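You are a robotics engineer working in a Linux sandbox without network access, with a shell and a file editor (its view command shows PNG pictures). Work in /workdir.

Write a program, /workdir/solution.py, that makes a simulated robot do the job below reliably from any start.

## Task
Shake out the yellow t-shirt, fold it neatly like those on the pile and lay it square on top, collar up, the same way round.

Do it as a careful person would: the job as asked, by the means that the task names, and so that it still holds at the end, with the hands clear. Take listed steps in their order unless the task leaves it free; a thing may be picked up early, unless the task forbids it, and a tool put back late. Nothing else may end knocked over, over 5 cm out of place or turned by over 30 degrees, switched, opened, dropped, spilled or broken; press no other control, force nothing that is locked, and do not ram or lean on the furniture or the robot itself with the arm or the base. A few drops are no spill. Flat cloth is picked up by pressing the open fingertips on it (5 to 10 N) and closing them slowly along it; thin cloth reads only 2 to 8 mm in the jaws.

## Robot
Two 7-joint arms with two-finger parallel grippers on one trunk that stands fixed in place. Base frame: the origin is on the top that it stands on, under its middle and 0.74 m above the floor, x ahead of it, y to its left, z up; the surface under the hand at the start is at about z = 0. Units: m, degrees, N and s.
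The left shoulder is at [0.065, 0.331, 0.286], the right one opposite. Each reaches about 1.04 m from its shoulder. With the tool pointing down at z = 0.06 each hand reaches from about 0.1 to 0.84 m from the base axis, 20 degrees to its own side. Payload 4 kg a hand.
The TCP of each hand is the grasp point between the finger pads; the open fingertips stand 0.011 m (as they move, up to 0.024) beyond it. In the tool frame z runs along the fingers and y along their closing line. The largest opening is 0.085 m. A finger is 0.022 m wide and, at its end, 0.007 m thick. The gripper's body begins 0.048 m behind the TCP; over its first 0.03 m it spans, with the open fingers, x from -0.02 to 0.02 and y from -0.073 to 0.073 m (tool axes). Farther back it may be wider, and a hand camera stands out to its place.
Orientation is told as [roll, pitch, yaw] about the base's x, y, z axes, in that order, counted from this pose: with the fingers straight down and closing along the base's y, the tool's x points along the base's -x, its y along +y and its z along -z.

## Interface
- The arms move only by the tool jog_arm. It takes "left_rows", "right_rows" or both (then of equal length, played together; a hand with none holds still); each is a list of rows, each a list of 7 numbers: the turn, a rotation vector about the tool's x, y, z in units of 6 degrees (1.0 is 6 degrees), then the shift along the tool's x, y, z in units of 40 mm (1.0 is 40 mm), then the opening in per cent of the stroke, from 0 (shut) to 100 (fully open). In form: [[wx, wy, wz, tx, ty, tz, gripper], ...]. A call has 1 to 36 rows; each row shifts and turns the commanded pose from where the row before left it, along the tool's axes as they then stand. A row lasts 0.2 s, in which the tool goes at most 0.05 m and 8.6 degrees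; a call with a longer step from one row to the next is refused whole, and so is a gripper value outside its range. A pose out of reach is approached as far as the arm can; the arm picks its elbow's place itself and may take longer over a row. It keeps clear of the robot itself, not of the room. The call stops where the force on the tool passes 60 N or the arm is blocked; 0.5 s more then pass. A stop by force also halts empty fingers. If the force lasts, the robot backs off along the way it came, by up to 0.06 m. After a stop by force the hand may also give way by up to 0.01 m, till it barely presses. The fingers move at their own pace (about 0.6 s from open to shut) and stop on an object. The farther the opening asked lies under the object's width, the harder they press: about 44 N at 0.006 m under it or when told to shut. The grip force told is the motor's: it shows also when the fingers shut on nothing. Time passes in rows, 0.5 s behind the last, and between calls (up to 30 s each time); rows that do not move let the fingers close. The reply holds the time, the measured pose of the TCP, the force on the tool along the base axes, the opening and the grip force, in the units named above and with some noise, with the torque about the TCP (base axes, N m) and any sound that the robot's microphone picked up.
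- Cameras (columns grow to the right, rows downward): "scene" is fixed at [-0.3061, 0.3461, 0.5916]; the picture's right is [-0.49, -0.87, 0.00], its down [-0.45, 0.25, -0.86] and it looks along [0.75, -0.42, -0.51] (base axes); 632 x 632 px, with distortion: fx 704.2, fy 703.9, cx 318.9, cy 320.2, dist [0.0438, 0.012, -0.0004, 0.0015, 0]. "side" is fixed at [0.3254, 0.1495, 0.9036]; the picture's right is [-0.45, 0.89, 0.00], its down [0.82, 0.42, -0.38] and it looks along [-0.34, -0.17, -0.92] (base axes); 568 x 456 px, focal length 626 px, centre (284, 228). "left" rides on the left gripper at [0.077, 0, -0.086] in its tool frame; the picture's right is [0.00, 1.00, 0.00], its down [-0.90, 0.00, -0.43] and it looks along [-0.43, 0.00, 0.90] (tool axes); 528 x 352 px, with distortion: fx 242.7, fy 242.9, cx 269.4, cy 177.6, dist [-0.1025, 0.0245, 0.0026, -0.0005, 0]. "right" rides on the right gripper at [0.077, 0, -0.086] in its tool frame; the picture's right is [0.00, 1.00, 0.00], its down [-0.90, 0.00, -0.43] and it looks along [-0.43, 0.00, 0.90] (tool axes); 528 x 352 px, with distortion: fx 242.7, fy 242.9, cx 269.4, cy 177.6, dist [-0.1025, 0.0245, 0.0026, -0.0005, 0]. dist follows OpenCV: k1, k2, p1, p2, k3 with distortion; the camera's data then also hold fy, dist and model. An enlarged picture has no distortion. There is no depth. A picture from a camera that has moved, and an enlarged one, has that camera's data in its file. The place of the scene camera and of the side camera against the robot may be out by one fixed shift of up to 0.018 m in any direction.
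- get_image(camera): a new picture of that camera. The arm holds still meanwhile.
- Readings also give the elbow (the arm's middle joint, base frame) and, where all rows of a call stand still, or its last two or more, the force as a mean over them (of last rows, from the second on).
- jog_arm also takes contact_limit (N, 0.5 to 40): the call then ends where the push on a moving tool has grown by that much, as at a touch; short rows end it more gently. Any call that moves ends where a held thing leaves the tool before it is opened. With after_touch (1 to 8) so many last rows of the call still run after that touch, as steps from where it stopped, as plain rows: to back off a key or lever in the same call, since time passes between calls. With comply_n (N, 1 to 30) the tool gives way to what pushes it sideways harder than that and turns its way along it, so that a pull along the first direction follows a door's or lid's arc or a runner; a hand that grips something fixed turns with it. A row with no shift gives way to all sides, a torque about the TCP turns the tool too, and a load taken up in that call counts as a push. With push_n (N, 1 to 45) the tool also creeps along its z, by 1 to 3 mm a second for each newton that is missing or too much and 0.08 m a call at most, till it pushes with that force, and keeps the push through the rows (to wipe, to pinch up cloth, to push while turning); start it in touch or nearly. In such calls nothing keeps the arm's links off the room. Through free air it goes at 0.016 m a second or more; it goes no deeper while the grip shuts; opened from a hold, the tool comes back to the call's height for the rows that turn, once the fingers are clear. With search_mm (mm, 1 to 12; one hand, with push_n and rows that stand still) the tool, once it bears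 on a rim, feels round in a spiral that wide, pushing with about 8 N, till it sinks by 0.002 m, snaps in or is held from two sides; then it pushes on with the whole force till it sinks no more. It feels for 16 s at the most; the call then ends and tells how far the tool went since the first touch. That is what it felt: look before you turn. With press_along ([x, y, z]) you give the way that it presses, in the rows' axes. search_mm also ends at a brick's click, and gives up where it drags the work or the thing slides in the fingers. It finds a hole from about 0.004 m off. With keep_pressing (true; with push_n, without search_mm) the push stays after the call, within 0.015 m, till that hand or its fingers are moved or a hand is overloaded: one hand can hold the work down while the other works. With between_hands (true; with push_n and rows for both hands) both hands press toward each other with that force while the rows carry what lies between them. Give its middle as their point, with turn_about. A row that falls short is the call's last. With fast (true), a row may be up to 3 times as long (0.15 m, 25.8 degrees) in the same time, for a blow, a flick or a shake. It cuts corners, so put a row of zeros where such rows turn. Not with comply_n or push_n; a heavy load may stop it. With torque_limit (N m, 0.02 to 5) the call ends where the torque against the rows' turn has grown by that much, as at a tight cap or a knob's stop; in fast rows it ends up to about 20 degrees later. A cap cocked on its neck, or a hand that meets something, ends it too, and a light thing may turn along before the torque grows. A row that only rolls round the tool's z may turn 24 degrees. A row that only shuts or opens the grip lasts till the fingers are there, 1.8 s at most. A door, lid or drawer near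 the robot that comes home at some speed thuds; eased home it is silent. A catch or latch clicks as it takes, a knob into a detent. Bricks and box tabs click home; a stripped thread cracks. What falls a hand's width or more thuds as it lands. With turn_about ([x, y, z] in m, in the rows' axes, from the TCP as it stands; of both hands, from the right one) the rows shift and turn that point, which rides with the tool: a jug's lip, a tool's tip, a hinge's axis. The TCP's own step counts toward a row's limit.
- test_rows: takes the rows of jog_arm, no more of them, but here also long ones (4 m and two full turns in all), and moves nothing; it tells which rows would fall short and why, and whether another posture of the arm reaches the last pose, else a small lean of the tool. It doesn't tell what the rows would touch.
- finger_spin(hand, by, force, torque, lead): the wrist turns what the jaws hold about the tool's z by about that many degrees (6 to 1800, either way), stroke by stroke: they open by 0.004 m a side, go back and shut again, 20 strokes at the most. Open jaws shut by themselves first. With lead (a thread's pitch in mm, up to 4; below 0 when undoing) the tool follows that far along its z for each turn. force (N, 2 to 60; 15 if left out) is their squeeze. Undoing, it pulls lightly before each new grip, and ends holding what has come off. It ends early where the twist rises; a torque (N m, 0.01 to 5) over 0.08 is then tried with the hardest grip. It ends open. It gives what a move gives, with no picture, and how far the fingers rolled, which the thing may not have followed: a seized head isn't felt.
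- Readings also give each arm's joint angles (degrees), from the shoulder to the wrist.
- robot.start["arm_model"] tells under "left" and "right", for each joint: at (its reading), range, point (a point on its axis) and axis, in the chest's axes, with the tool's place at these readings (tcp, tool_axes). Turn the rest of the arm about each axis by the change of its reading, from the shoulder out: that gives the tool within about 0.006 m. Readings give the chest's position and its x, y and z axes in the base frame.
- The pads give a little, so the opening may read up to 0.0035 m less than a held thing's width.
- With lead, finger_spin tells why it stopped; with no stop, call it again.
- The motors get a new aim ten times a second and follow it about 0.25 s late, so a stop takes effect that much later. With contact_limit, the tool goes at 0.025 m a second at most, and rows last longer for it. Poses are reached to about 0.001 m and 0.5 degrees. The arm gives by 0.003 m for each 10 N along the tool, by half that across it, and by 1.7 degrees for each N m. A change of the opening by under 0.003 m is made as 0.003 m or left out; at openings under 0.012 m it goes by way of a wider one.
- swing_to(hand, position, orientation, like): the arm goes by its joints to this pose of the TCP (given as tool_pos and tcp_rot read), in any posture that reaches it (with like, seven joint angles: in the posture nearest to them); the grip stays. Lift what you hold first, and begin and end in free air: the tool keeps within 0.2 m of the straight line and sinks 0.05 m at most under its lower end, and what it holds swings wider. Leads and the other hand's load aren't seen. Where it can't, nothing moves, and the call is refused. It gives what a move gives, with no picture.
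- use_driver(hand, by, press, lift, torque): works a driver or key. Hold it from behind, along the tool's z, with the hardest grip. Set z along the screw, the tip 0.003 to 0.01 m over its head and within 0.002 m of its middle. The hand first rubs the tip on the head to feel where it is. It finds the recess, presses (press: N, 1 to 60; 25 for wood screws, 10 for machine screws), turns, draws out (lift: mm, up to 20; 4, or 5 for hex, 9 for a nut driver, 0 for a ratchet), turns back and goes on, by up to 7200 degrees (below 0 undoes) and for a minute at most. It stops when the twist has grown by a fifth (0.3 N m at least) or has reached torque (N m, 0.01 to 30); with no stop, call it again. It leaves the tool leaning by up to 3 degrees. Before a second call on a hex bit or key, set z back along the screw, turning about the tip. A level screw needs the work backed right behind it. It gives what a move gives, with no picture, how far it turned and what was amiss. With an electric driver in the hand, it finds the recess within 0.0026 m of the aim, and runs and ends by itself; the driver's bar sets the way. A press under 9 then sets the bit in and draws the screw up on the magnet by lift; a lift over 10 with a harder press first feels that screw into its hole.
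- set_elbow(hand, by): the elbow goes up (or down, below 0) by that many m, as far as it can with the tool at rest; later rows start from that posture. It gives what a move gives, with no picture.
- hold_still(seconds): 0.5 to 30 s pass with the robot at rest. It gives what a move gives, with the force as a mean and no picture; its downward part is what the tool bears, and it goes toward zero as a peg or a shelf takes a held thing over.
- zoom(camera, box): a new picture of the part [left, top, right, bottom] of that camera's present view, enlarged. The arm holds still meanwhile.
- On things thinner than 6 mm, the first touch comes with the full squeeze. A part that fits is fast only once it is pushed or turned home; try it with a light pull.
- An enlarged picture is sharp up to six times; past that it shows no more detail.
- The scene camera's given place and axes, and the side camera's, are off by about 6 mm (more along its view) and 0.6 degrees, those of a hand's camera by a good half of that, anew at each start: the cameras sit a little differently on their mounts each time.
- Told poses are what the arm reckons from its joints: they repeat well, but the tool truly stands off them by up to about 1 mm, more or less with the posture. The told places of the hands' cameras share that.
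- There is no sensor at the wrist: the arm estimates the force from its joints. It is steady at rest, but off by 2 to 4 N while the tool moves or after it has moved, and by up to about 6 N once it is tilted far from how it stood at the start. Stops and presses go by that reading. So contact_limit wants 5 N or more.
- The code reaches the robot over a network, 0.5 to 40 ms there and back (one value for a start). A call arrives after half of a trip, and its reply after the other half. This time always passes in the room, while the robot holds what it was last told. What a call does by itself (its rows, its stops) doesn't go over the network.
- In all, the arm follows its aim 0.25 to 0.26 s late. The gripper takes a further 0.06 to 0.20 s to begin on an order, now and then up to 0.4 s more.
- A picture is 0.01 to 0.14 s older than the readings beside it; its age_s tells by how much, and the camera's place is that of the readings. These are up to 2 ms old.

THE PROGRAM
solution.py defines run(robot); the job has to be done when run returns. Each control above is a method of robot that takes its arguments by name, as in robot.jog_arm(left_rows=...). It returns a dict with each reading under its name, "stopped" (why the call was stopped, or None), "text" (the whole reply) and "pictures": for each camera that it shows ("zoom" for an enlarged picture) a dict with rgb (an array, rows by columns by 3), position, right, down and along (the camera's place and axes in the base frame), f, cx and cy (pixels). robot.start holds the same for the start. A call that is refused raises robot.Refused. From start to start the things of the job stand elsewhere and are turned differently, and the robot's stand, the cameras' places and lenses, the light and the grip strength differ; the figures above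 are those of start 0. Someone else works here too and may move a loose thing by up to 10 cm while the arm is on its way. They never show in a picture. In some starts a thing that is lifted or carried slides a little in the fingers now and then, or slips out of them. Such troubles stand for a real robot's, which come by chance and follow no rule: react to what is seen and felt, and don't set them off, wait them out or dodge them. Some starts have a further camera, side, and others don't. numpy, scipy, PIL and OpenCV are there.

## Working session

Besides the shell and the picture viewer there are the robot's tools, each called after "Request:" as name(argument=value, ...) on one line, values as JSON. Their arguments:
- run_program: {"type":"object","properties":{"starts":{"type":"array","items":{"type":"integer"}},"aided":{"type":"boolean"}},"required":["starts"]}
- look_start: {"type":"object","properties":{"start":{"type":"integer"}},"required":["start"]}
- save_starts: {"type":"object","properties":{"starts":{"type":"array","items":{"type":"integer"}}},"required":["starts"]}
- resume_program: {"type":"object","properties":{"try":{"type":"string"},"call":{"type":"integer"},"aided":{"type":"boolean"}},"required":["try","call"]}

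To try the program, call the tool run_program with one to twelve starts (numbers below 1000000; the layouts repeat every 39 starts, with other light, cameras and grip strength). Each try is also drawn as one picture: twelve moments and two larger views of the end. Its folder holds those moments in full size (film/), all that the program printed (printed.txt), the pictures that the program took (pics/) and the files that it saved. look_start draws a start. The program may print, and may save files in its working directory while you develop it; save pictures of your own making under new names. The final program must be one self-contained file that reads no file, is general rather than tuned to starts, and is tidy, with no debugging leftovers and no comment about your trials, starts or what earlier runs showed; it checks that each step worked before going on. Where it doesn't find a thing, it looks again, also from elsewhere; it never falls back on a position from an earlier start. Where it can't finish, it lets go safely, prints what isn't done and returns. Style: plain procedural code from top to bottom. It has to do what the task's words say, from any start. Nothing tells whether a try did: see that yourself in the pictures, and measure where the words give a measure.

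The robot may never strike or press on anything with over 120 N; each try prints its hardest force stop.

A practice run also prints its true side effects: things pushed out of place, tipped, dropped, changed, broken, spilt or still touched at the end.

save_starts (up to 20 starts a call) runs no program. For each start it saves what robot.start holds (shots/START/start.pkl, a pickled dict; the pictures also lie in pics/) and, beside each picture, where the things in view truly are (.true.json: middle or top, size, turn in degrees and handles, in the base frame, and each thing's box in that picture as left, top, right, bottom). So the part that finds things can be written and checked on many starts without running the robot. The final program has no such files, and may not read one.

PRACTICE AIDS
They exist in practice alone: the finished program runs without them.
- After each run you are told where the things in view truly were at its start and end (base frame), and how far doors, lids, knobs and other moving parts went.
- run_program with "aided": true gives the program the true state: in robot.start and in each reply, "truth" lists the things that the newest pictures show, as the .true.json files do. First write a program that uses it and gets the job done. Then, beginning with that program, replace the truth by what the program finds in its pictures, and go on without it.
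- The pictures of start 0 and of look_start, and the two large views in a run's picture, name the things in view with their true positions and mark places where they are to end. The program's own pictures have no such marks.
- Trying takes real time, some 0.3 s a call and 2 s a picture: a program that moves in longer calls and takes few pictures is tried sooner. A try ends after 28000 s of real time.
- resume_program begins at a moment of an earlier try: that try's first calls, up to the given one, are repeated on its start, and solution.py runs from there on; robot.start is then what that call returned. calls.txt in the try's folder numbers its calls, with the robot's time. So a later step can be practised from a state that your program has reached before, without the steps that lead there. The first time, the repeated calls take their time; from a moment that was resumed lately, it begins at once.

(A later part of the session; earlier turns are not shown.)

View /workdir/v/a.png

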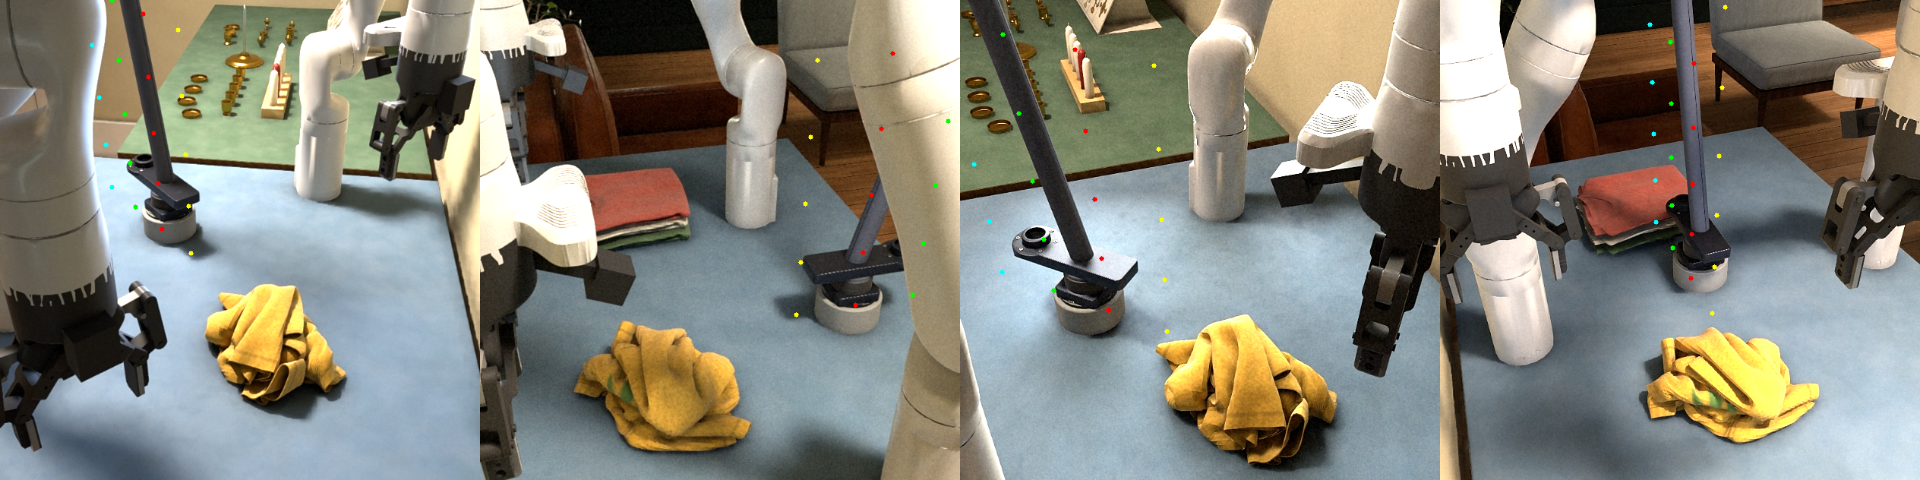

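```bash
cd /workdir && ls && ls runs dev src v
```

```text
dev
pics
runs
shots
solution.py
src
start0
v
dev:
base.py
e1.py
e2.py
e3.py
e4.py
geo.py
kin.py
mock.py
mont.py
o1.py
o2.py
o3.py
o4.py
sheet.py
t1.py

runs:
002_start1
004_start2
005_start11
005_start19
005_start2
006_start10
006_start11
006_start13
006_start19
006_start2
006_start26
006_start31
006_start8
007_start0
007_start11
007_start12
007_start16
007_start18
007_start23
007_start27
007_start28
007_start3
007_start30
007_start5
007_start9

src:
10_head.py
30_see.py

v:
a.png
m_scene0.png
m_scene1.png
o1.png
```

```bash
cd /workdir && cat src/10_head.py src/30_see.py dev/base.py
```

```text
"""Shake out the yellow t-shirt, fold it like those on the pile and lay it on top.

The shirt is hung up by its far ends and laid down again until its hem shows. Held by the hem it is
shaken and laid on its front. Then both sides and the lower half are folded onto its back, and the
parcel is turned over as it is carried onto the pile. Every step starts from a new look.
"""
import cv2
import numpy as np
from scipy.spatial.transform import Rotation

HANDS = ("left", "right")
SIDE = {"left": 1, "right": -1}
OTHER = {"left": "right", "right": "left"}
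SHOULDER = {"left": np.array([0.06, 0.33]), "right": np.array([0.06, -0.33])}
SHOULDER_Z, UPPER_ARM, FOREARM, WRIST_TO_TCP = 0.286, 0.421, 0.314, 0.31
POST = np.array([-0.03, 0.0])
TOOL_DOWN = np.diag([-1.0, 1.0, -1.0])

state = {}  # the robot, its last reply and what is known of the room
aim = {}  # for each hand: x, y, z, lean toward x and y, yaw (degrees), opening (per cent)


class Trouble(Exception):
    """A step did not work as it should."""


# ---------------------------------------------------------------- plane geometry

def unit(degrees):
    angle = np.radians(degrees)
    return np.stack([np.cos(angle), np.sin(angle)], -1)


def bearing(vector):
    return np.degrees(np.arctan2(vector[..., 1], vector[..., 0]))


def length(vector):
    return np.linalg.norm(vector, axis=-1)


def direction(vector):
    return vector / np.maximum(length(vector), 1e-9)[..., None]


def leftward(vector):
    return np.stack([-vector[..., 1], vector[..., 0]], -1)


def over(value):
    return np.maximum(value, 0.0)


def gap_to_line(point, start, end):
    """Distance from a point to the stretch between start and end."""
    line = end - start
    share = np.clip(np.sum((point - start) * line, -1) / np.maximum(np.sum(line * line, -1), 1e-9), 0, 1)
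    return length(start + share[..., None] * line - point)


def turning(vector_degrees):
    return cv2.Rodrigues(np.radians(np.array(vector_degrees, float)))[0]


# ---------------------------------------------------------------- pictures and top views

MAP_HALF = 1.3  # top views reach this far from the base axis


def project(picture, points):
    """Column, row and depth of base frame points in a picture."""
    offset = points - np.asarray(picture["position"])
    depth = offset @ np.asarray(picture["along"])
    x = offset @ np.asarray(picture["right"]) / np.maximum(depth, 1e-3)
    y = offset @ np.asarray(picture["down"]) / np.maximum(depth, 1e-3)
    k1, k2, p1, p2, k3 = picture.get("dist", np.zeros(5))
    r2 = np.minimum(x * x + y * y, 3.0)
    gain = 1 + r2 * (k1 + r2 * (k2 + r2 * k3))
    column = picture["cx"] + picture["f"] * (x * gain + 2 * p1 * x * y + p2 * (r2 + 2 * x * x))
    row = picture["cy"] + picture.get("fy", picture["f"]) * (y * gain + p1 * (r2 + 2 * y * y) + 2 * p2 * x * y)
    return np.where(depth > 0.02, column, -1e4), np.where(depth > 0.02, row, -1e4), depth


def arm_points(hand, angles):
    """Foot, shoulder, elbow, wrist, flange and TCP of an arm at these joint angles."""
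    model, start = state["model"][hand], state["chest"]
    turn, shift, points = np.eye(3), start.copy(), []
    for point, axis, at, angle in zip(model["point"], model["axis"], model["at"], angles):
        points.append(turn @ point + shift)
        joint = turning(direction(np.array(axis)) * (angle - at))
        shift, turn = shift + turn @ (point - joint @ point), turn @ joint
    return np.array([points[0] * [1, 1, 0], points[1], points[3], points[5], points[6], turn @ model["tcp"] + shift])


def open_view(picture, hand, reply):
    """For each pixel of a hand camera's picture: how far it lies from what the robot itself hides."""
    rows, columns = picture["rgb"].shape[:2]
    clear = np.ones((rows, columns), np.uint8)
    fingers = np.array([[-1, 0.2], [-0.62, 0.2], [-0.5, 0.11], [-0.27, 0.11], [-0.3, 0.52], [0.3, 0.52],
                        [0.27, 0.11], [0.5, 0.11], [0.62, 0.2], [1, 0.2], [2, 0.2], [2, 2], [-2, 2], [-2, 0.2]])
    cv2.fillPoly(clear, [np.int32(fingers * picture["f"] + [picture["cx"], picture["cy"]])], 0)
    links = [([-0.03, 0, 0.02], [-0.03, 0, 0.1], 0.055), ([0.04, 0, 0.1], [-0.12, 0, 0.1], 0.04),
             ([-0.035, 0, 0.1], [-0.12, 0, 0.6], 0.025)]
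    for arm in HANDS:
        points = arm_points(arm, reply[arm + "_joint angles"])
        links += list(zip(points, points[1:], (0.055, 0.06) if arm == hand else (0.055, 0.06, 0.055, 0.085, 0.095)))
    for start, end, radius in links:
        for column, row, depth in zip(*project(picture, np.linspace(start, end, 12))):
            slant = np.hypot(column - picture["cx"], row - picture["cy"]) / picture["f"]
            if depth > 0.06 and slant < 1.6:
                cv2.circle(clear, (int(column), int(row)), int(picture["f"] * radius / depth * np.hypot(1, slant)), 0, -1)
    return cv2.distanceTransform(np.pad(clear, 1), cv2.DIST_L2, 3)[1:-1, 1:-1]


def snap(hand):
    reply = note(state["robot"].get_image(camera=hand))
    picture = reply["pictures"][hand]
    return dict(picture, open=open_view(picture, hand, reply))


def grid(centre, ahead, half, cell):
    """Table points of a square top view whose columns run along ahead and whose rows run to its left."""
    steps = (np.arange(int(2 * half / cell)) + 0.5) * cell - half
    return centre + steps[None, :, None] * ahead + steps[:, None, None] * leftward(ahead)


def top_view(pictures, points, height):
    """Colours of the points at this height, each from the picture that shows it best, and which are seen."""
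    colours, best = np.zeros(points.shape[:2] + (3,), np.uint8), np.zeros(points.shape[:2], np.float32)
    points = np.dstack([points, np.full(points.shape[:2], height)])
    for picture in pictures:
        column, row, _ = (part.astype(np.float32) for part in project(picture, points))
        worth = np.minimum(cv2.remap(picture["open"], column, row, cv2.INTER_NEAREST), 8)
        worth = worth / length(points - picture["position"]) ** 2
        better = worth > best
        colours[better] = cv2.remap(picture["rgb"], column, row, cv2.INTER_LINEAR)[better]
        best = np.maximum(best, worth)
    return colours, best > 0


def tints(colours):
    """Shares of red, green and blue in each cell's light."""
    smooth = cv2.GaussianBlur(colours.astype(np.float32), (3, 3), 0) + 1.0
    return np.moveaxis(smooth / smooth.sum(-1, keepdims=True), -1, 0)


def morph(mask, operation, size):
    return cv2.morphologyEx(mask.astype(np.uint8), operation, cv2.getStructuringElement(cv2.MORPH_ELLIPSE, (size, size))) > 0


def largest(mask):
    """The largest patch of a mask with its holes filled."""
    outlines = cv2.findContours(mask.astype(np.uint8), cv2.RETR_EXTERNAL, cv2.CHAIN_APPROX_NONE)[0]
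    patch = np.zeros(mask.shape, np.uint8)
    if outlines:
        cv2.drawContours(patch, [max(outlines, key=cv2.contourArea)], -1, 1, -1)
    return patch > 0


def hull_of(mask):
    filled = np.zeros(mask.shape, np.uint8)
    if mask.any():
        cv2.fillConvexPoly(filled, cv2.convexHull(cv2.findNonZero(mask.astype(np.uint8))), 1)
    return filled > 0


def depth_inside(mask, cell):
    """Distance to a mask's outline: above zero inside it, below zero outside."""
    mask = mask.astype(np.uint8)
    return (cv2.distanceTransform(mask, cv2.DIST_L2, 5) - cv2.distanceTransform(1 - mask, cv2.DIST_L2, 5)) * cell


def is_yellow(colours):
    red, green, blue = tints(colours)
    return (blue < 0.17) & (green > 0.55 * red) & (green < 1.15 * red) & (colours.max(-1) > 20)


def is_red(colours):
    red, green, blue = tints(colours)
    return (red > 0.43) & (green < 0.68 * red) & (blue > 0.55 * green) & (colours.max(-1) > 15)


# ---------------------------------------------------------------- the table and the pile

ROOM_CELL = 0.01


def read_map(name, points):
    cells = np.clip(((points + MAP_HALF) / ROOM_CELL).astype(int), 0, len(state[name]) - 1)
    return state[name][cells[..., 1], cells[..., 0]]


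def map_table(pictures):
    """Note how far each place lies from the table's edges, any of which may run along a wall."""
    points = grid(np.zeros(2), unit(0), MAP_HALF, ROOM_CELL)
    votes, looks = np.zeros(points.shape[:2]), np.zeros(points.shape[:2])
    for picture in pictures:
        colours, seen = top_view([picture], points, 0.0)
        red, green, blue = tints(colours)
        votes += seen & (blue > red) & (blue > green - 0.02) & (colours.max(-1) > 15)
        looks += seen
    table = hull_of(largest(morph(votes > 0.4 * looks, cv2.MORPH_OPEN, 5)))
    if table.sum() * ROOM_CELL ** 2 < 0.4:
        raise Trouble("the table was not found")
    state["edge"] = depth_inside(table, ROOM_CELL)


def pile_top(picture, points, height):
    colours, seen = top_view([picture], points, height)
    return is_red(colours) & seen & (read_map("edge", points) > 0.01), seen


def spot_pile(pictures):
    """Rough middle of the pile, or None."""
    points = grid(np.zeros(2), unit(0), MAP_HALF, ROOM_CELL)
    top = np.any([pile_top(picture, points, 0.05)[0] for picture in pictures], 0)
    top = largest(morph(top, cv2.MORPH_OPEN, 5))
    return points[top].mean(0) if top.sum() * ROOM_CELL ** 2 > 0.012 else None

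import time, json, pickle, os
import numpy as np, cv2
from scipy.spatial.transform import Rotation as Rot
np.set_printoptions(precision=3,suppress=True,linewidth=200)
R0=np.diag([-1.,1.,-1.])
S={}; AIM={}
H=('left','right'); SH={'left':np.array([0.06,0.33]),'right':np.array([0.06,-0.33])}; SG={'left':1,'right':-1}
def rv(v): return cv2.Rodrigues(np.radians(np.array(v,float)))[0]
def axes(a): return rv([a[4],-a[3],0])@rv([0,0,a[5]])@R0
LEANS=np.array(sorted(range(-50,100),key=abs),float)
def planar(r,z,th):
    wx=r-0.31*np.sin(np.radians(th)); wz=z+0.31*np.cos(np.radians(th))-0.286
    d=np.clip(np.hypot(wx,wz),0.15,0.734); a,b=0.4208,0.3143
    q4=180-np.degrees(np.arccos((a*a+b*b-d*d)/(2*a*b)))
    q2=np.degrees(np.arctan2(wx,wz)-np.arccos((a*a+d*d-b*b)/(2*a*d)))
    return q2,q4,180-th-q2-q4,wx
def auto_lean(h,p):
    r=np.linalg.norm(np.asarray(p)[:2]-SH[h])
    q2,q4,q6,wx=planar(r,p[2],LEANS)
    bad=np.maximum.reduce([q4-138,25-q4,q6-106,np.zeros_like(q4)])
    return LEANS[np.argmin(bad)]*unit(az(h,p))
def ext(g): return np.interp(g,[0,20,40,60,80,100],[0.024,0.025,0.024,0.021,0.017,0.011])
def measured(h,yaw_near):
    r=S['r']; R=Rot.from_euler('xyz',r[h+'_tcp_rot'],degrees=True).as_matrix()
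    z=-R[:,2]; t=np.degrees(np.arccos(np.clip(-z[2],-1,1))); d=z[:2]/max(np.hypot(*z[:2]),1e-9)*t
    Y=Rot.from_rotvec([d[1],-d[0],0],degrees=True).as_matrix().T@R
    yaw=np.degrees(np.arctan2(Y[1,0],Y[0,0])); yaw+=360*np.round((yaw_near-yaw)/360)
    return np.r_[r[h+'_tool_pos'],d,yaw]
def note(r):
    if 'left_tool_pos' in r: S['r']=r
    return r
def az(h,p): d=np.asarray(p)[:2]-SH[h]; return np.degrees(np.arctan2(d[1],d[0]))
def unit(a): return np.array([np.cos(np.radians(a)),np.sin(np.radians(a))])
def K(p=None,lean=None,yaw=None,g=None): return (p,lean,yaw,g)
def play(*steps,**kw):
    rows={h:[] for h in H if any(h in s for s in steps)}
    fast=3 if kw.get('fast') else 1
    for s in steps:
        new={}
        for h in rows:
            a=AIM[h].copy()
            if h in s:
                p,lean,yaw,g=s[h]
                if p is not None: a[:3]=[x if y is None else y for x,y in zip(a[:3],p)]
                if lean is not None: a[3:5]=lean
                elif p is not None: a[3:5]=auto_lean(h,a[:3])
                if yaw is not None: a[5]=yaw
                if g is not None: a[6]=g
            new[h]=a
        n=s.get('n',1)
        for h in rows:
            d=new[h]-AIM[h]
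            n=max(n,int(np.ceil(np.linalg.norm(d[:3])/s.get('v',0.048*fast)-1e-6)),int(np.ceil((np.linalg.norm(d[3:6])+0.3*min(np.linalg.norm(d[3:5]),abs(d[5])))/(8.3*fast))))
        for h in rows:
            a0=AIM[h]; prev=a0
            for k in range(1,n+1):
                a=a0+(new[h]-a0)*k/n
                R=axes(prev); w=np.degrees(cv2.Rodrigues(R.T@axes(a))[0][:,0])/6; t=R.T@(a[:3]-prev[:3])/0.04
                rows[h].append([float(x) for x in (*w,*t,np.clip(a[6],0,100))]); prev=a
            AIM[h]=new[h]
    n=len(next(iter(rows.values())))
    for i in range(0,n,36):
        r=note(S['robot'].jog_arm(**{h+'_rows':x[i:i+36] for h,x in rows.items()},**kw))
        if r['stopped']: print('STOPPED',r['stopped']); break
    for h in rows:
        m=measured(h,AIM[h][5]); e=m-AIM[h][:6]
        if r['stopped'] or 'push_n' in kw or np.linalg.norm(e[:3])>0.006 or np.linalg.norm(e[3:])>3:
            if not('push_n' in kw or 'contact_limit' in kw): print('OFF',h,e, r['text'][-300:] if 'short' in r['text'] else '')
            AIM[h][:6]=m
    return r
def tee():
    for t in S['r'].get('truth',[]) or []:
        if 'yellow' in t['name']: S['tee']=t
    return S.get('tee')
def show(tag='',hs=H):
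    r=S['r']
    print(tag,'t',r['t'],'wall %.0f'%(time.time()-S['t0']))
    for h in hs: print('   ',h[0],measured(h,AIM[h][5]),'F',r[h+'_wrist_force'],'w',r[h+'_grip_width'],r[h+'_grip_force'],'q',np.round(r[h+'_joint angles']).astype(int))
    t=tee()
    if t and t is not S.get('shown'): S['shown']=t; print('    own',t['own_corners'],'neck',t['neck'],'open',t['lies_open'],'top',t['top_z'])
def pic(cam):
    r=S['robot'].get_image(camera=cam); note(r); return r['pictures'][cam]
def init(robot):
    S['robot']=robot; S['t0']=time.time(); r=note(robot.start); tee()
    for h in H:
        q=r[h+'_joint angles']; a=az(h,r[h+'_tool_pos'])
        AIM[h]=np.r_[measured(h,a+SG[h]*(180-q[6])),100 if r[h+'_grip_width']>0.08 else 0 if r[h+'_grip_width']<0.025 else r[h+'_grip_width']/0.085*100]
def hold(h,p,tilt=60): 
    a=az(h,p); return K(p,tilt*unit(a),a+SG[h]*180)
def down(h,p,g=None): return K(p,None,az(h,p)+SG[h]*180,g)
def swing(h,p,yaw=None,lean=None):
    p=np.array(p,float); a0=az(h,p)
    if yaw is None: yaw=a0+SG[h]*180
    if lean is None: lean=auto_lean(h,p)
    a=np.r_[p,lean,yaw]
    q2,q4,q6,_=planar(np.linalg.norm(p[:2]-SH[h]),p[2],np.dot(lean,unit(a0)))
    like=[-SG[h]*a0,q2,0,q4,0,q6,180-SG[h]*(yaw-a0)]
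    r=note(S['robot'].swing_to(hand=h,position=p.tolist(),orientation=Rot.from_matrix(axes(a)@R0).as_euler('xyz',degrees=True).tolist(),like=[float(x) for x in like]))
    if r['stopped']: print('STOPPED swing',r['stopped'])
    AIM[h][:6]=a
    return r
def jaw_yaw(h,p,close):
    y=np.degrees(np.arctan2(close[1],close[0]))-90; c=az(h,p)+SG[h]*180
    return y+180*np.round((c-y)/180)
def pinch(spots,g=60,press=0.001,n=5):
    play({h:K((*p,0.06),None,jaw_yaw(h,p,c),g) for h,(p,c) in spots.items()})
    play({h:K((None,None,ext(g)+0.008)) for h in spots},{h:K((None,None,ext(g)-press)) for h in spots},{h:K((None,None,ext(g)-press-0.0002)) for h in spots},
         *[{h:K((None,None,ext(x)-press+0.0002*(i%2)),g=x) for h in spots} for i,x in enumerate(np.linspace(g,0,n+1)[1:])],
         {h:K((None,None,ext(0)-press+0.0005)) for h in spots})

def project(p,P):
    d=np.asarray(P,float)-np.asarray(p['position'])
    z=d@np.asarray(p['along']); zz=np.where(z>1e-3,z,1e-3)
    x=d@np.asarray(p['right'])/zz; y=d@np.asarray(p['down'])/zz
    r2=x*x+y*y
    if p.get('dist') is not None:
        k1,k2,p1,p2,k3=p['dist']
        g=1+k1*r2+k2*r2*r2+k3*r2**3
        x,y=x*g+2*p1*x*y+p2*(r2+2*x*x), y*g+p1*(r2+2*y*y)+2*p2*x*y
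    u=p['f']*x+p['cx']; v=p.get('fy',p['f'])*y+p['cy']
    bad=(z<1e-3)|(r2>2.6)
    return np.where(bad,-1e4,u),np.where(bad,-1e4,v)
def backproject(p,u,v,z):
    Kc=np.array([[p['f'],0,p['cx']],[0,p.get('fy',p['f']),p['cy']],[0,0,1.]])
    xy=cv2.undistortPoints(np.c_[u,v].astype(float)[:,None],Kc,np.array(p.get('dist',np.zeros(5)),float))[:,0]
    d=np.outer(xy[:,0],p['right'])+np.outer(xy[:,1],p['down'])+np.array(p['along'])
    return np.array(p['position'])+d*((z-p['position'][2])/d[:,2])[:,None]
def yellow(rgb):
    hsv=cv2.cvtColor(cv2.GaussianBlur(rgb,(3,3),0),cv2.COLOR_RGB2HSV)
    m=((hsv[...,0]>=12)&(hsv[...,0]<=35)&(hsv[...,1]>150)&(hsv[...,2]>25)).astype(np.uint8)
    n,l,st,_=cv2.connectedComponentsWithStats(m)
    return l==1+np.argmax(st[1:,4]) if n>1 else m>0
```

```bash
cd /workdir && cat dev/e3.py dev/e4.py dev/kin.py dev/mock.py dev/t1.py dev/o2.py dev/sheet.py
```

```text
def own():
    pic('left'); pic('right'); t=tee(); return np.array(t['own_corners'])[:,:2],np.array(t['centre'])[:2],np.array(t['neck'])[:2]
def nrm(v): return np.asarray(v)/np.linalg.norm(v)
def perp(v): return np.array([-v[1],v[0]])
def shake(hs,d,times=2):
    p={h:AIM[h][:3].copy() for h in hs}
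    play(*[{h:K(p[h]+k*np.array(d),AIM[h][3:5].copy()) for h in hs} for k in [1,-1]*times+[0]],fast=True)
def stretch(yc,lim=5):
    w=np.linalg.norm(AIM['left'][:2]-AIM['right'][:2])
    u=nrm(AIM['left'][:2]-AIM['right'][:2])
    play({h:K((*(AIM[h][:2]+SG[h]*u*0.09),None)) for h in H},contact_limit=lim); show('stretched')
    print('   gap',w,'->',np.linalg.norm(AIM['left'][:2]-AIM['right'][:2]))
    play({h:K((*(AIM[h][:2]-SG[h]*u*0.005),None)) for h in H})
    return np.linalg.norm(AIM['left'][:2]-AIM['right'][:2])
def lookall():
    play({h:K(g=100,p=(None,None,AIM[h][2]+0.003)) for h in H},{h:K((None,None,AIM[h][2]+0.006)) for h in H},{h:K((None,None,AIM[h][2]+0.009)) for h in H},{h:K((None,None,0.15)) for h in H},
         {'left':down('left',[0.5,0.33,0.45]),'right':down('right',[0.5,0.0,0.45])})
    o=own(); pic('scene'); show('look'); return o
def run(robot):
    init(robot); show('start'); st=int(os.getcwd().split('start')[-1]); var=STARTS.index(st)
    c=np.array(tee()['centre']); yc=0.52+[t for t in robot.start['truth'] if 'red' in t['name']][0]['centre'][1]
    swing('right',[0.4,-0.25,0.4]); show('swung',['right'])
    swing('left',[c[0],c[1],0.16]); show('swung',['left'])
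    play({'left':K(g=50)})
    play({'left':K((None,None,0.065)),'v':0.03},{'left':K((None,None,0.0645),g=0)},{'left':K((None,None,0.064)),'n':3}); show('shut',['left'])
    play({'left':down('left',[0.4,0.1,0.58])}); shake(['left'],[0,0,0.05]); show('up',['left'])
    play({'left':down('left',[0.4,0.48,0.2]),'right':down('right',[0.45,0.05,0.35])})
    o,cen,neck=own(); show('laid')
    tip=o[np.argmax(np.linalg.norm(o-AIM['left'][:2],axis=1))]; d=nrm(AIM['left'][:2]-tip)
    press=[0.001,0.0,0.002,-0.001][var%4]
    pinch({'right':(tip+0.02*d,perp(d))},g=60,press=press); show('pinched',['right'])
    play({'left':K((None,None,0.21),g=100)},{'left':K((None,None,0.22)),'n':2},{'left':down('left',[0.42,0.45,0.4]),'right':K((None,None,0.2))},{'right':down('right',[0.38,0.03,0.72])}); shake(['right'],[0,0,0.05]); pic('left'); pic('scene'); show('up2')
    play({'right':down('right',[0.4,0.15,0.66])},{'right':down('right',[0.4,-0.2,0.3]),'left':down('left',[0.45,0.22,0.35])})
    o,cen,neck=own(); show('laid2')
    tip=o[np.argmax(np.linalg.norm(o-AIM['right'][:2],axis=1))]; d=nrm(AIM['right'][:2]-tip)
    pinch({'left':(tip+0.02*d,perp(d))},g=60,press=press); show('pinched2',['left'])
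    play({'left':K((None,None,0.1))},{'left':K([0.55,yc+0.27,0.45],yaw=180),'right':K([0.55,yc-0.27,0.45],yaw=-180)}); show('both up')
    w=stretch(yc); shake(H,[0.04,0,0.02]); own(); pic('scene'); show('shaken')
    play({h:K([0.62,yc+SG[h]*w/2,0.40]) for h in H},{h:K([0.24,yc+SG[h]*w/2,0.04]) for h in H}); show('laid diag')
    o,cen,neck=lookall()
    a,b=(o[2],o[3]) if o[2][1]>o[3][1] else (o[3],o[2])
    sp={}
    for h,p in zip(H,(a,b)):
        d=nrm(cen-p); sp[h]=(p+0.02*d,perp(d))
    play({h:K((*sp[h][0],0.2)) for h in H})
    pinch(sp,g=60,press=press); show('pinched3')
    play({h:K((None,None,0.12)) for h in H},{'left':K([0.45,yc+0.22,0.56],yaw=180),'right':K([0.45,yc-0.22,0.56],yaw=-180)}); show('both up')
    w=stretch(yc); shake(H,[0.04,0,0.02]); own(); pic('scene'); show('shaken')
    xs=(0.62,0.19) if var<4 else (0.16,0.59)
    play({h:K([xs[0],yc+SG[h]*w/2,0.50]) for h in H},{h:K([xs[1],yc+SG[h]*w/2,0.035]) for h in H}); show('laid flat')
    lookall()
STARTS=[2,11,19,8,10,13,26,31]
def run(robot):
    init(robot); shots=[]
    for h in H:
        s=1 if robot.start[h+'_joint angles'][6]>0 else -1
        p=[0.27,SG[h]*0.15,0.45]
        for j7 in (120*s,0,-120*s):
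            swing(h,p,az(h,p)+SG[h]*(180-j7))
            r=robot.get_image(camera=h); note(r); shots.append((h,r))
    pickle.dump(shots,open('shots.pkl','wb'))
    f=open('log.txt','w')
    def q(tag): print(tag,S['r']['t'],np.round(S['r']['right_joint angles']),measured('right',AIM['right'][5]),file=f)
    q('a'); swing('right',[0.3,-0.15,0.4]); q('swing')
    note(robot.jog_arm(right_rows=[[0,0,3.75,0,0,0,100]]*4)); q('roll')
    note(robot.set_elbow(hand='right',by=0.2)); q('elbow')
    note(robot.jog_arm(right_rows=[[0,0,-3.75,0,0,0.1,100]]*4,fast=True)); q('fast')
    f.close()
import numpy as np, pickle
from scipy.spatial.transform import Rotation as Rot
R0=np.diag([-1.,1.,-1.])
def rodr(a,t):
    K=np.array([[0,-a[2],a[1]],[a[2],0,-a[0]],[-a[1],a[0],0]])
    return np.eye(3)+np.sin(t)*K+(1-np.cos(t))*K@K
def fk(m,q):
    R=np.eye(3); t=np.array([0,0,0.2858]); pts=[];axs=[]
    for i in range(7):
        p=np.array(m['point'][i]); a=np.array(m['axis'][i]); a=a/np.linalg.norm(a)
        pts.append(R@p+t); axs.append(R@a)
        Q=rodr(a,np.radians(q[i]-m['at'][i]))
        t=t+R@(p-Q@p); R=R@Q
    return R@np.array(m['tcp'])+t, R@np.array(m['tool_axes']).T, np.array(pts), np.array(axs)
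def ik(m,q,p,R,it=30):
    q=np.array(q,float); lo,hi=np.array(m['range']).T
    for _ in range(it):
        c,C,pts,axs=fk(m,q)
        e=np.r_[p-c,0.3*Rot.from_matrix(R@C.T).as_rotvec()]
        if np.linalg.norm(e)<5e-4: break
        J=np.vstack([np.cross(axs,c-pts).T,0.3*axs.T])
        free=np.ones(7,bool)
        for k in range(3):
            Jf=J*free
            dq=np.degrees(Jf.T@np.linalg.solve(Jf@Jf.T+1e-4*np.eye(6),e))
            dq*=min(1,15/max(np.abs(dq).max(),1e-9))
            hit=((q+dq>hi)&(q>=hi-1e-6))|((q+dq<lo)&(q<=lo+1e-6))
            if not hit.any(): break
            free&=~hit
        q=np.clip(q+dq,lo,hi)
    return q,np.linalg.norm(e)
if __name__=='__main__':
    d=pickle.load(open('shots/2/start.pkl','rb')); M=d['arm_model']
    np.set_printoptions(precision=3,suppress=True)
    for h in M:
        print(h); r=fk(M[h],np.zeros(7)); print(r[0],r[1],r[2],r[3],sep='\n')
    for h,q in [('left',[17.8, 21.7, -39.4, 44.4, 15.5, 117.4, 132.2]),('right',[-86.8, 86.2, -96.4, 112.9, -3.8, 63.7, 175.3])]:
        print(fk(M[h],q)[:2])
# kinematic mock: catches crashes and reach errors without the simulator
import sys,os,pickle,json,numpy as np,cv2
sys.path.insert(0,'/workdir/dev'); import kin
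from scipy.spatial.transform import Rotation as Rot
class Robot:
    class Refused(Exception): pass
    def __init__(s,st):
        s.start=pickle.load(open(f'/workdir/shots/{st}/start.pkl','rb')); s.M=s.start['arm_model']; s.t=0
        s.truth=[t for c in ('left','right','scene') for t in json.load(open(f'/workdir/shots/{st}/pics/000_{c}.true.json'))['things']]
        s.start['truth']=s.truth
        s.q={h:np.array(s.start[h+'_joint angles']) for h in s.M}; s.g={h:0.085 for h in s.M}
        s.c={h:kin.fk(s.M[h],s.q[h])[:2] for h in s.M}
    def rep(s):
        r=dict(s.start); r['t']=round(s.t,1); r['text']=''; r['stopped']=None
        for h in s.M:
            p,R,pts,_=kin.fk(s.M[h],s.q[h]); r[h+'_tool_pos']=p.tolist(); r[h+'_tcp_rot']=Rot.from_matrix(R@kin.R0).as_euler('xyz',degrees=True).tolist()
            r[h+'_joint angles']=s.q[h].tolist(); r[h+'_grip_width']=max(s.g[h],0.004); r[h+'_elbow']=pts[3].tolist()
        return r
    def jog_arm(s,left_rows=None,right_rows=None,fast=False,**kw):
        for h,rows in (('left',left_rows),('right',right_rows)):
            if rows is None: continue
            assert 1<=len(rows)<=36; n=len(rows); p,R=s.c[h]
            for w in rows:
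                w=np.array(w); k=3 if fast else 1
                assert np.linalg.norm(w[:3])*6<=8.6*k and np.linalg.norm(w[3:6])*0.04<=0.05*k,w
                p=p+R@w[3:6]*0.04; R=R@kin.Rot.from_rotvec(w[:3]*6,degrees=True).as_matrix()
                s.q[h],e=kin.ik(s.M[h],s.q[h],p,R); s.g[h]=w[6]*0.00085
                if e>0.004: print('MOCK short',h,p.round(2),s.q[h].round())
            s.c[h]=(p,R)
        s.t+=0.5+0.2*n; return s.rep()
    def swing_to(s,hand,position,orientation,like):
        R=Rot.from_euler('xyz',orientation,degrees=True).as_matrix()@kin.R0
        s.q[hand],e=kin.ik(s.M[hand],like,np.array(position),R); s.c[hand]=(np.array(position),R); s.t+=2
        if e>0.004 or np.abs(s.q[hand]-like).max()>15: print('MOCK swing',hand,position,e,s.q[hand].round(),np.round(like))
        return s.rep()
    def get_image(s,camera): return s.rep()
    def zoom(s,camera,box): r=s.rep(); r['pictures']={'zoom':r['pictures'][camera]}; return r
    def hold_still(s,seconds): return s.rep()
    def set_elbow(s,hand,by): return s.rep()
if __name__=='__main__':
    st=int(sys.argv[1]); os.makedirs(f'/tmp/mock_start{st}',exist_ok=True); src=open('/workdir/solution.py').read(); os.chdir(f'/tmp/mock_start{st}')
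    g={}; exec(compile(src,'solution.py','exec'),g); g['run'](Robot(st))
import glob,pickle,time
exec(open('src/10_head.py').read()+open('src/30_see.py').read())
ims=[]
for s in [0,3,9,12,16,18,23,27,28,30,5,11]:
    d=pickle.load(open(f'shots/{s}/start.pkl','rb')); state.update(model=d['arm_model'],chest=np.array(d['chest position']))
    t=time.time()
    shots=[('left',d),('right',d)]+pickle.load(open(f'runs/007_start{s}/shots.pkl','rb'))
    pics=[dict(r['pictures'][h],open=open_view(r['pictures'][h],h,r)) for h,r in shots]
    map_table(pics); p=spot_pile(pics)
    print(s,p.round(3) if p is not None else None,(state['edge']>0).sum()*1e-4,round(time.time()-t,2))
    pts=grid(np.zeros(2),unit(0),MAP_HALF,0.005); im,seen=top_view(pics,pts,0); im=np.clip(im*1.5,0,255).astype(np.uint8)
    e=read_map('edge',pts); im[(e>0)&(e<0.011)]=(255,0,255)
    if p is not None: cv2.circle(im,tuple(((p+MAP_HALF)/0.005).astype(int)),4,(0,255,0),-1)
    im=np.ascontiguousarray(im.transpose(1,0,2)[::-1,::-1][20:420,60:460]); cv2.putText(im,str(s),(5,25),0,0.8,(255,255,255),2); ims.append(im)
cv2.imwrite('v/a.png',np.vstack([np.hstack(ims[i:i+4]) for i in (0,4,8)])[:,:,::-1])
import sys,glob; sys.path.insert(0,'dev')
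from geo import *
def clear(p):
    h,w=p['rgb'].shape[:2]; m=np.zeros((h,w),np.uint8); m[:205]=1; m[:310,200:340]=1; return m
def mosaic(files,box,res):
    acc=None
    for f in files:
        p=loadpic(f); im,ok=ortho(p,*box,res)
        q=dict(p); q['rgb']=clear(p); ok=ok&(ortho(q,*box,res)[0]>0)
        hsv=cv2.cvtColor(im,cv2.COLOR_RGB2HSV); y=(hsv[...,0]>10)&(hsv[...,0]<36)&(hsv[...,1]>140)
        if acc is None: acc=np.zeros_like(im); have=np.zeros(ok.shape,bool); hy=have.copy()
        m=ok&(~have|(y&~hy)); acc[m]=im[m]; have|=ok; hy|=ok&y
    return acc
if __name__=='__main__':
    rows=[]
    for grp in ([2,11,19,8],[10,13,26,31]):
      for k in (-3,-1):
        r=[]
        for s in grp:
            L=sorted(glob.glob(f'runs/006_start{s}/pics/*_left.png')); R=sorted(glob.glob(f'runs/006_start{s}/pics/*_right.png'))
            im=mosaic([L[k],R[k]],(0.05,0.72,-0.25,0.65),0.002); im=np.clip(im*1.3,0,255).astype(np.uint8)
            cv2.putText(im,str(s),(5,25),0,0.8,(255,0,255),2); r.append(im)
        rows.append(np.hstack(r))
    cv2.imwrite('v/a.png',np.vstack(rows)[:,:,::-1])
import sys,glob,cv2,numpy as np,os
# usage: sheet.py out cols height files...
out=sys.argv[1]; cols=int(sys.argv[2]); hgt=int(sys.argv[3]); ims=[]
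for f in sys.argv[4:]:
    im=cv2.imread(f); k=hgt/im.shape[0]; im=cv2.resize(im,None,fx=k,fy=k,interpolation=cv2.INTER_AREA if k<1 else cv2.INTER_LINEAR)
    parts=f.split('/'); tag=(parts[1] if parts[0]=='runs' else '')+' '+os.path.basename(f)[:-4]
    cv2.putText(im,tag,(3,14),0,0.45,(255,255,255),1); ims.append(im[:hgt])
rows=[np.hstack(ims[i:i+cols]) for i in range(0,len(ims),cols)]
W=max(r.shape[1] for r in rows)
cv2.imwrite(out,np.vstack([np.pad(r,((0,0),(0,W-r.shape[1]),(0,0))) for r in rows]))
```

View /workdir/start0/pics/000_scene.png

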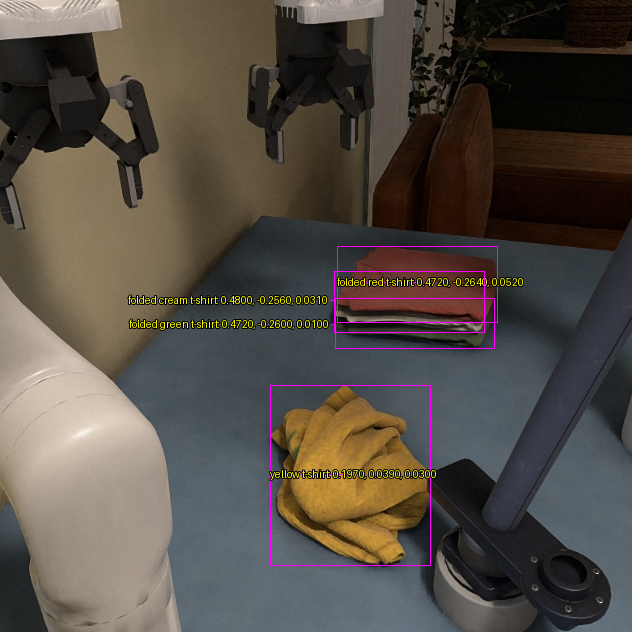

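```bash
cd /workdir && python3 dev/o2.py && ls runs/006_start8 runs/006_start8/pics runs/006_start8/film && cat runs/006_start8/calls.txt | head -60 && cat shots/2/pics/000_scene.true.json && cat dev/geo.py
```

```text
runs/006_start8:
calls.txt
film
film.png
pics
printed.txt
solution.py

runs/006_start8/film:
00_0s.png
01_15s.png
02_24s.png
03_36s.png
04_45s.png
05_52s.png
06_62s.png
07_70s.png
08_79s.png
09_89s.png
10_98s.png
11_98s.png

runs/006_start8/pics:
000_left.json
000_left.png
000_right.json
000_right.png
000_scene.json
000_scene.png
000_side.json
000_side.png
012_left.json
012_left.png
013_right.json
013_right.png
020_left.json
020_left.png
021_scene.json
021_scene.png
023_left.json
023_left.png
024_right.json
024_right.png
033_left.json
033_left.png
034_right.json
034_right.png
035_scene.json
035_scene.png
039_left.json
039_left.png
040_right.json
040_right.png
041_scene.json
041_scene.png
051_left.json
051_left.png
052_right.json
052_right.png
053_scene.json
053_scene.png
057_left.json
057_left.png
058_right.json
058_right.png
059_scene.json
059_scene.png
1 7.4 s swing_to
2 15.1 s swing_to
3 16.2 s jog_arm
4 23.5 s jog_arm
5 26.3 s jog_arm
6 29.5 s jog_arm
7 33.3 s jog_arm
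8 33.3 s get_image
9 33.3 s get_image
10 35.8 s jog_arm
11 38.7 s jog_arm
12 44.0 s jog_arm
13 45.3 s jog_arm
14 45.3 s get_image
15 45.3 s get_image
16 49.8 s jog_arm
17 49.8 s get_image
18 49.8 s get_image
19 52.4 s jog_arm
20 55.5 s jog_arm
21 59.0 s jog_arm
22 60.2 s jog_arm
23 61.0 s jog_arm
24 62.1 s jog_arm
25 62.1 s get_image
26 62.1 s get_image
27 62.1 s get_image
28 65.5 s jog_arm
29 69.9 s jog_arm
30 69.9 s get_image
31 69.9 s get_image
32 69.9 s get_image
33 72.7 s jog_arm
34 74.8 s jog_arm
35 78.8 s jog_arm
36 82.2 s jog_arm
37 85.2 s jog_arm
38 85.9 s jog_arm
39 89.1 s jog_arm
40 89.1 s get_image
41 89.1 s get_image
42 89.1 s get_image
43 93.5 s jog_arm
44 98.1 s jog_arm
45 98.1 s get_image
46 98.1 s get_image
47 98.1 s get_image
{"time_s": 0.0, "things": [{"name": "yellow t-shirt", "centre": [0.389, 0.078, 0.03], "corners": [[0.359, -0.024, 0.013], [0.493, 0.02, 0.006], [0.409, 0.176, 0.009], [0.316, 0.19, 0.015]], "top_z": 0.088, "own_corners": [[0.317, 0.113, 0.002], [0.373, 0.052, 0.005], [0.361, -0.004, 0.001], [0.352, 0.176, 0.001]], "lies_open": 0.18, "neck": [0.482, 0.034, 0.009], "box": [237, 327, 371, 462]}, {"name": "folded red t-shirt", "centre": [0.297, -0.37, 0.052], "size": [0.215, 0.244, 0.021], "yaw": -90.0, "tilt": 0, "foot_top_z": [0.041, 0.062], "box": [489, 238, 641, 371]}, {"name": "folded cream t-shirt", "centre": [0.308, -0.371, 0.031], "size": [0.215, 0.244, 0.021], "yaw": -89.0, "tilt": 0, "foot_top_z": [0.019, 0.043], "box": [485, 280, 641, 377]}, {"name": "folded green t-shirt", "centre": [0.299, -0.368, 0.01], "size": [0.215, 0.244, 0.021], "yaw": -91.0, "tilt": 0, "foot_top_z": [-0.002, 0.022], "box": [484, 290, 641, 389]}]}import pickle,json,numpy as np,cv2
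def project(p,P):
    d=np.asarray(P,float)-np.asarray(p['position'])
    z=d@np.asarray(p['along']); zz=np.where(z>1e-3,z,1e-3)
    x=d@np.asarray(p['right'])/zz; y=d@np.asarray(p['down'])/zz
    r2=x*x+y*y
    if p.get('dist') is not None:
        k1,k2,p1,p2,k3=p['dist']
        g=1+k1*r2+k2*r2*r2+k3*r2**3
        x,y=x*g+2*p1*x*y+p2*(r2+2*x*x), y*g+p1*(r2+2*y*y)+2*p2*x*y
    u=p['f']*x+p['cx']; v=p.get('fy',p['f'])*y+p['cy']
    bad=(z<1e-3)|(r2>2.6)
    return np.where(bad,-1e4,u),np.where(bad,-1e4,v)
def ortho(p,x0,x1,y0,y1,res,z=0.0):
    xs=np.arange(x1,x0,-res); ys=np.arange(y1,y0,-res)
    X,Y=np.meshgrid(xs,ys,indexing='ij')
    u,v=project(p,np.dstack([X,Y,np.full_like(X,z)]))
    im=cv2.remap(p['rgb'],u.astype(np.float32),v.astype(np.float32),cv2.INTER_LINEAR)
    h,w=p['rgb'].shape[:2]
    return im,(u>=0)&(v>=0)&(u<=w-1)&(v<=h-1)
def loadpic(path):
    p=json.load(open(path[:-4]+'.json')); p['rgb']=cv2.imread(path)[:,:,::-1].copy(); return p
```

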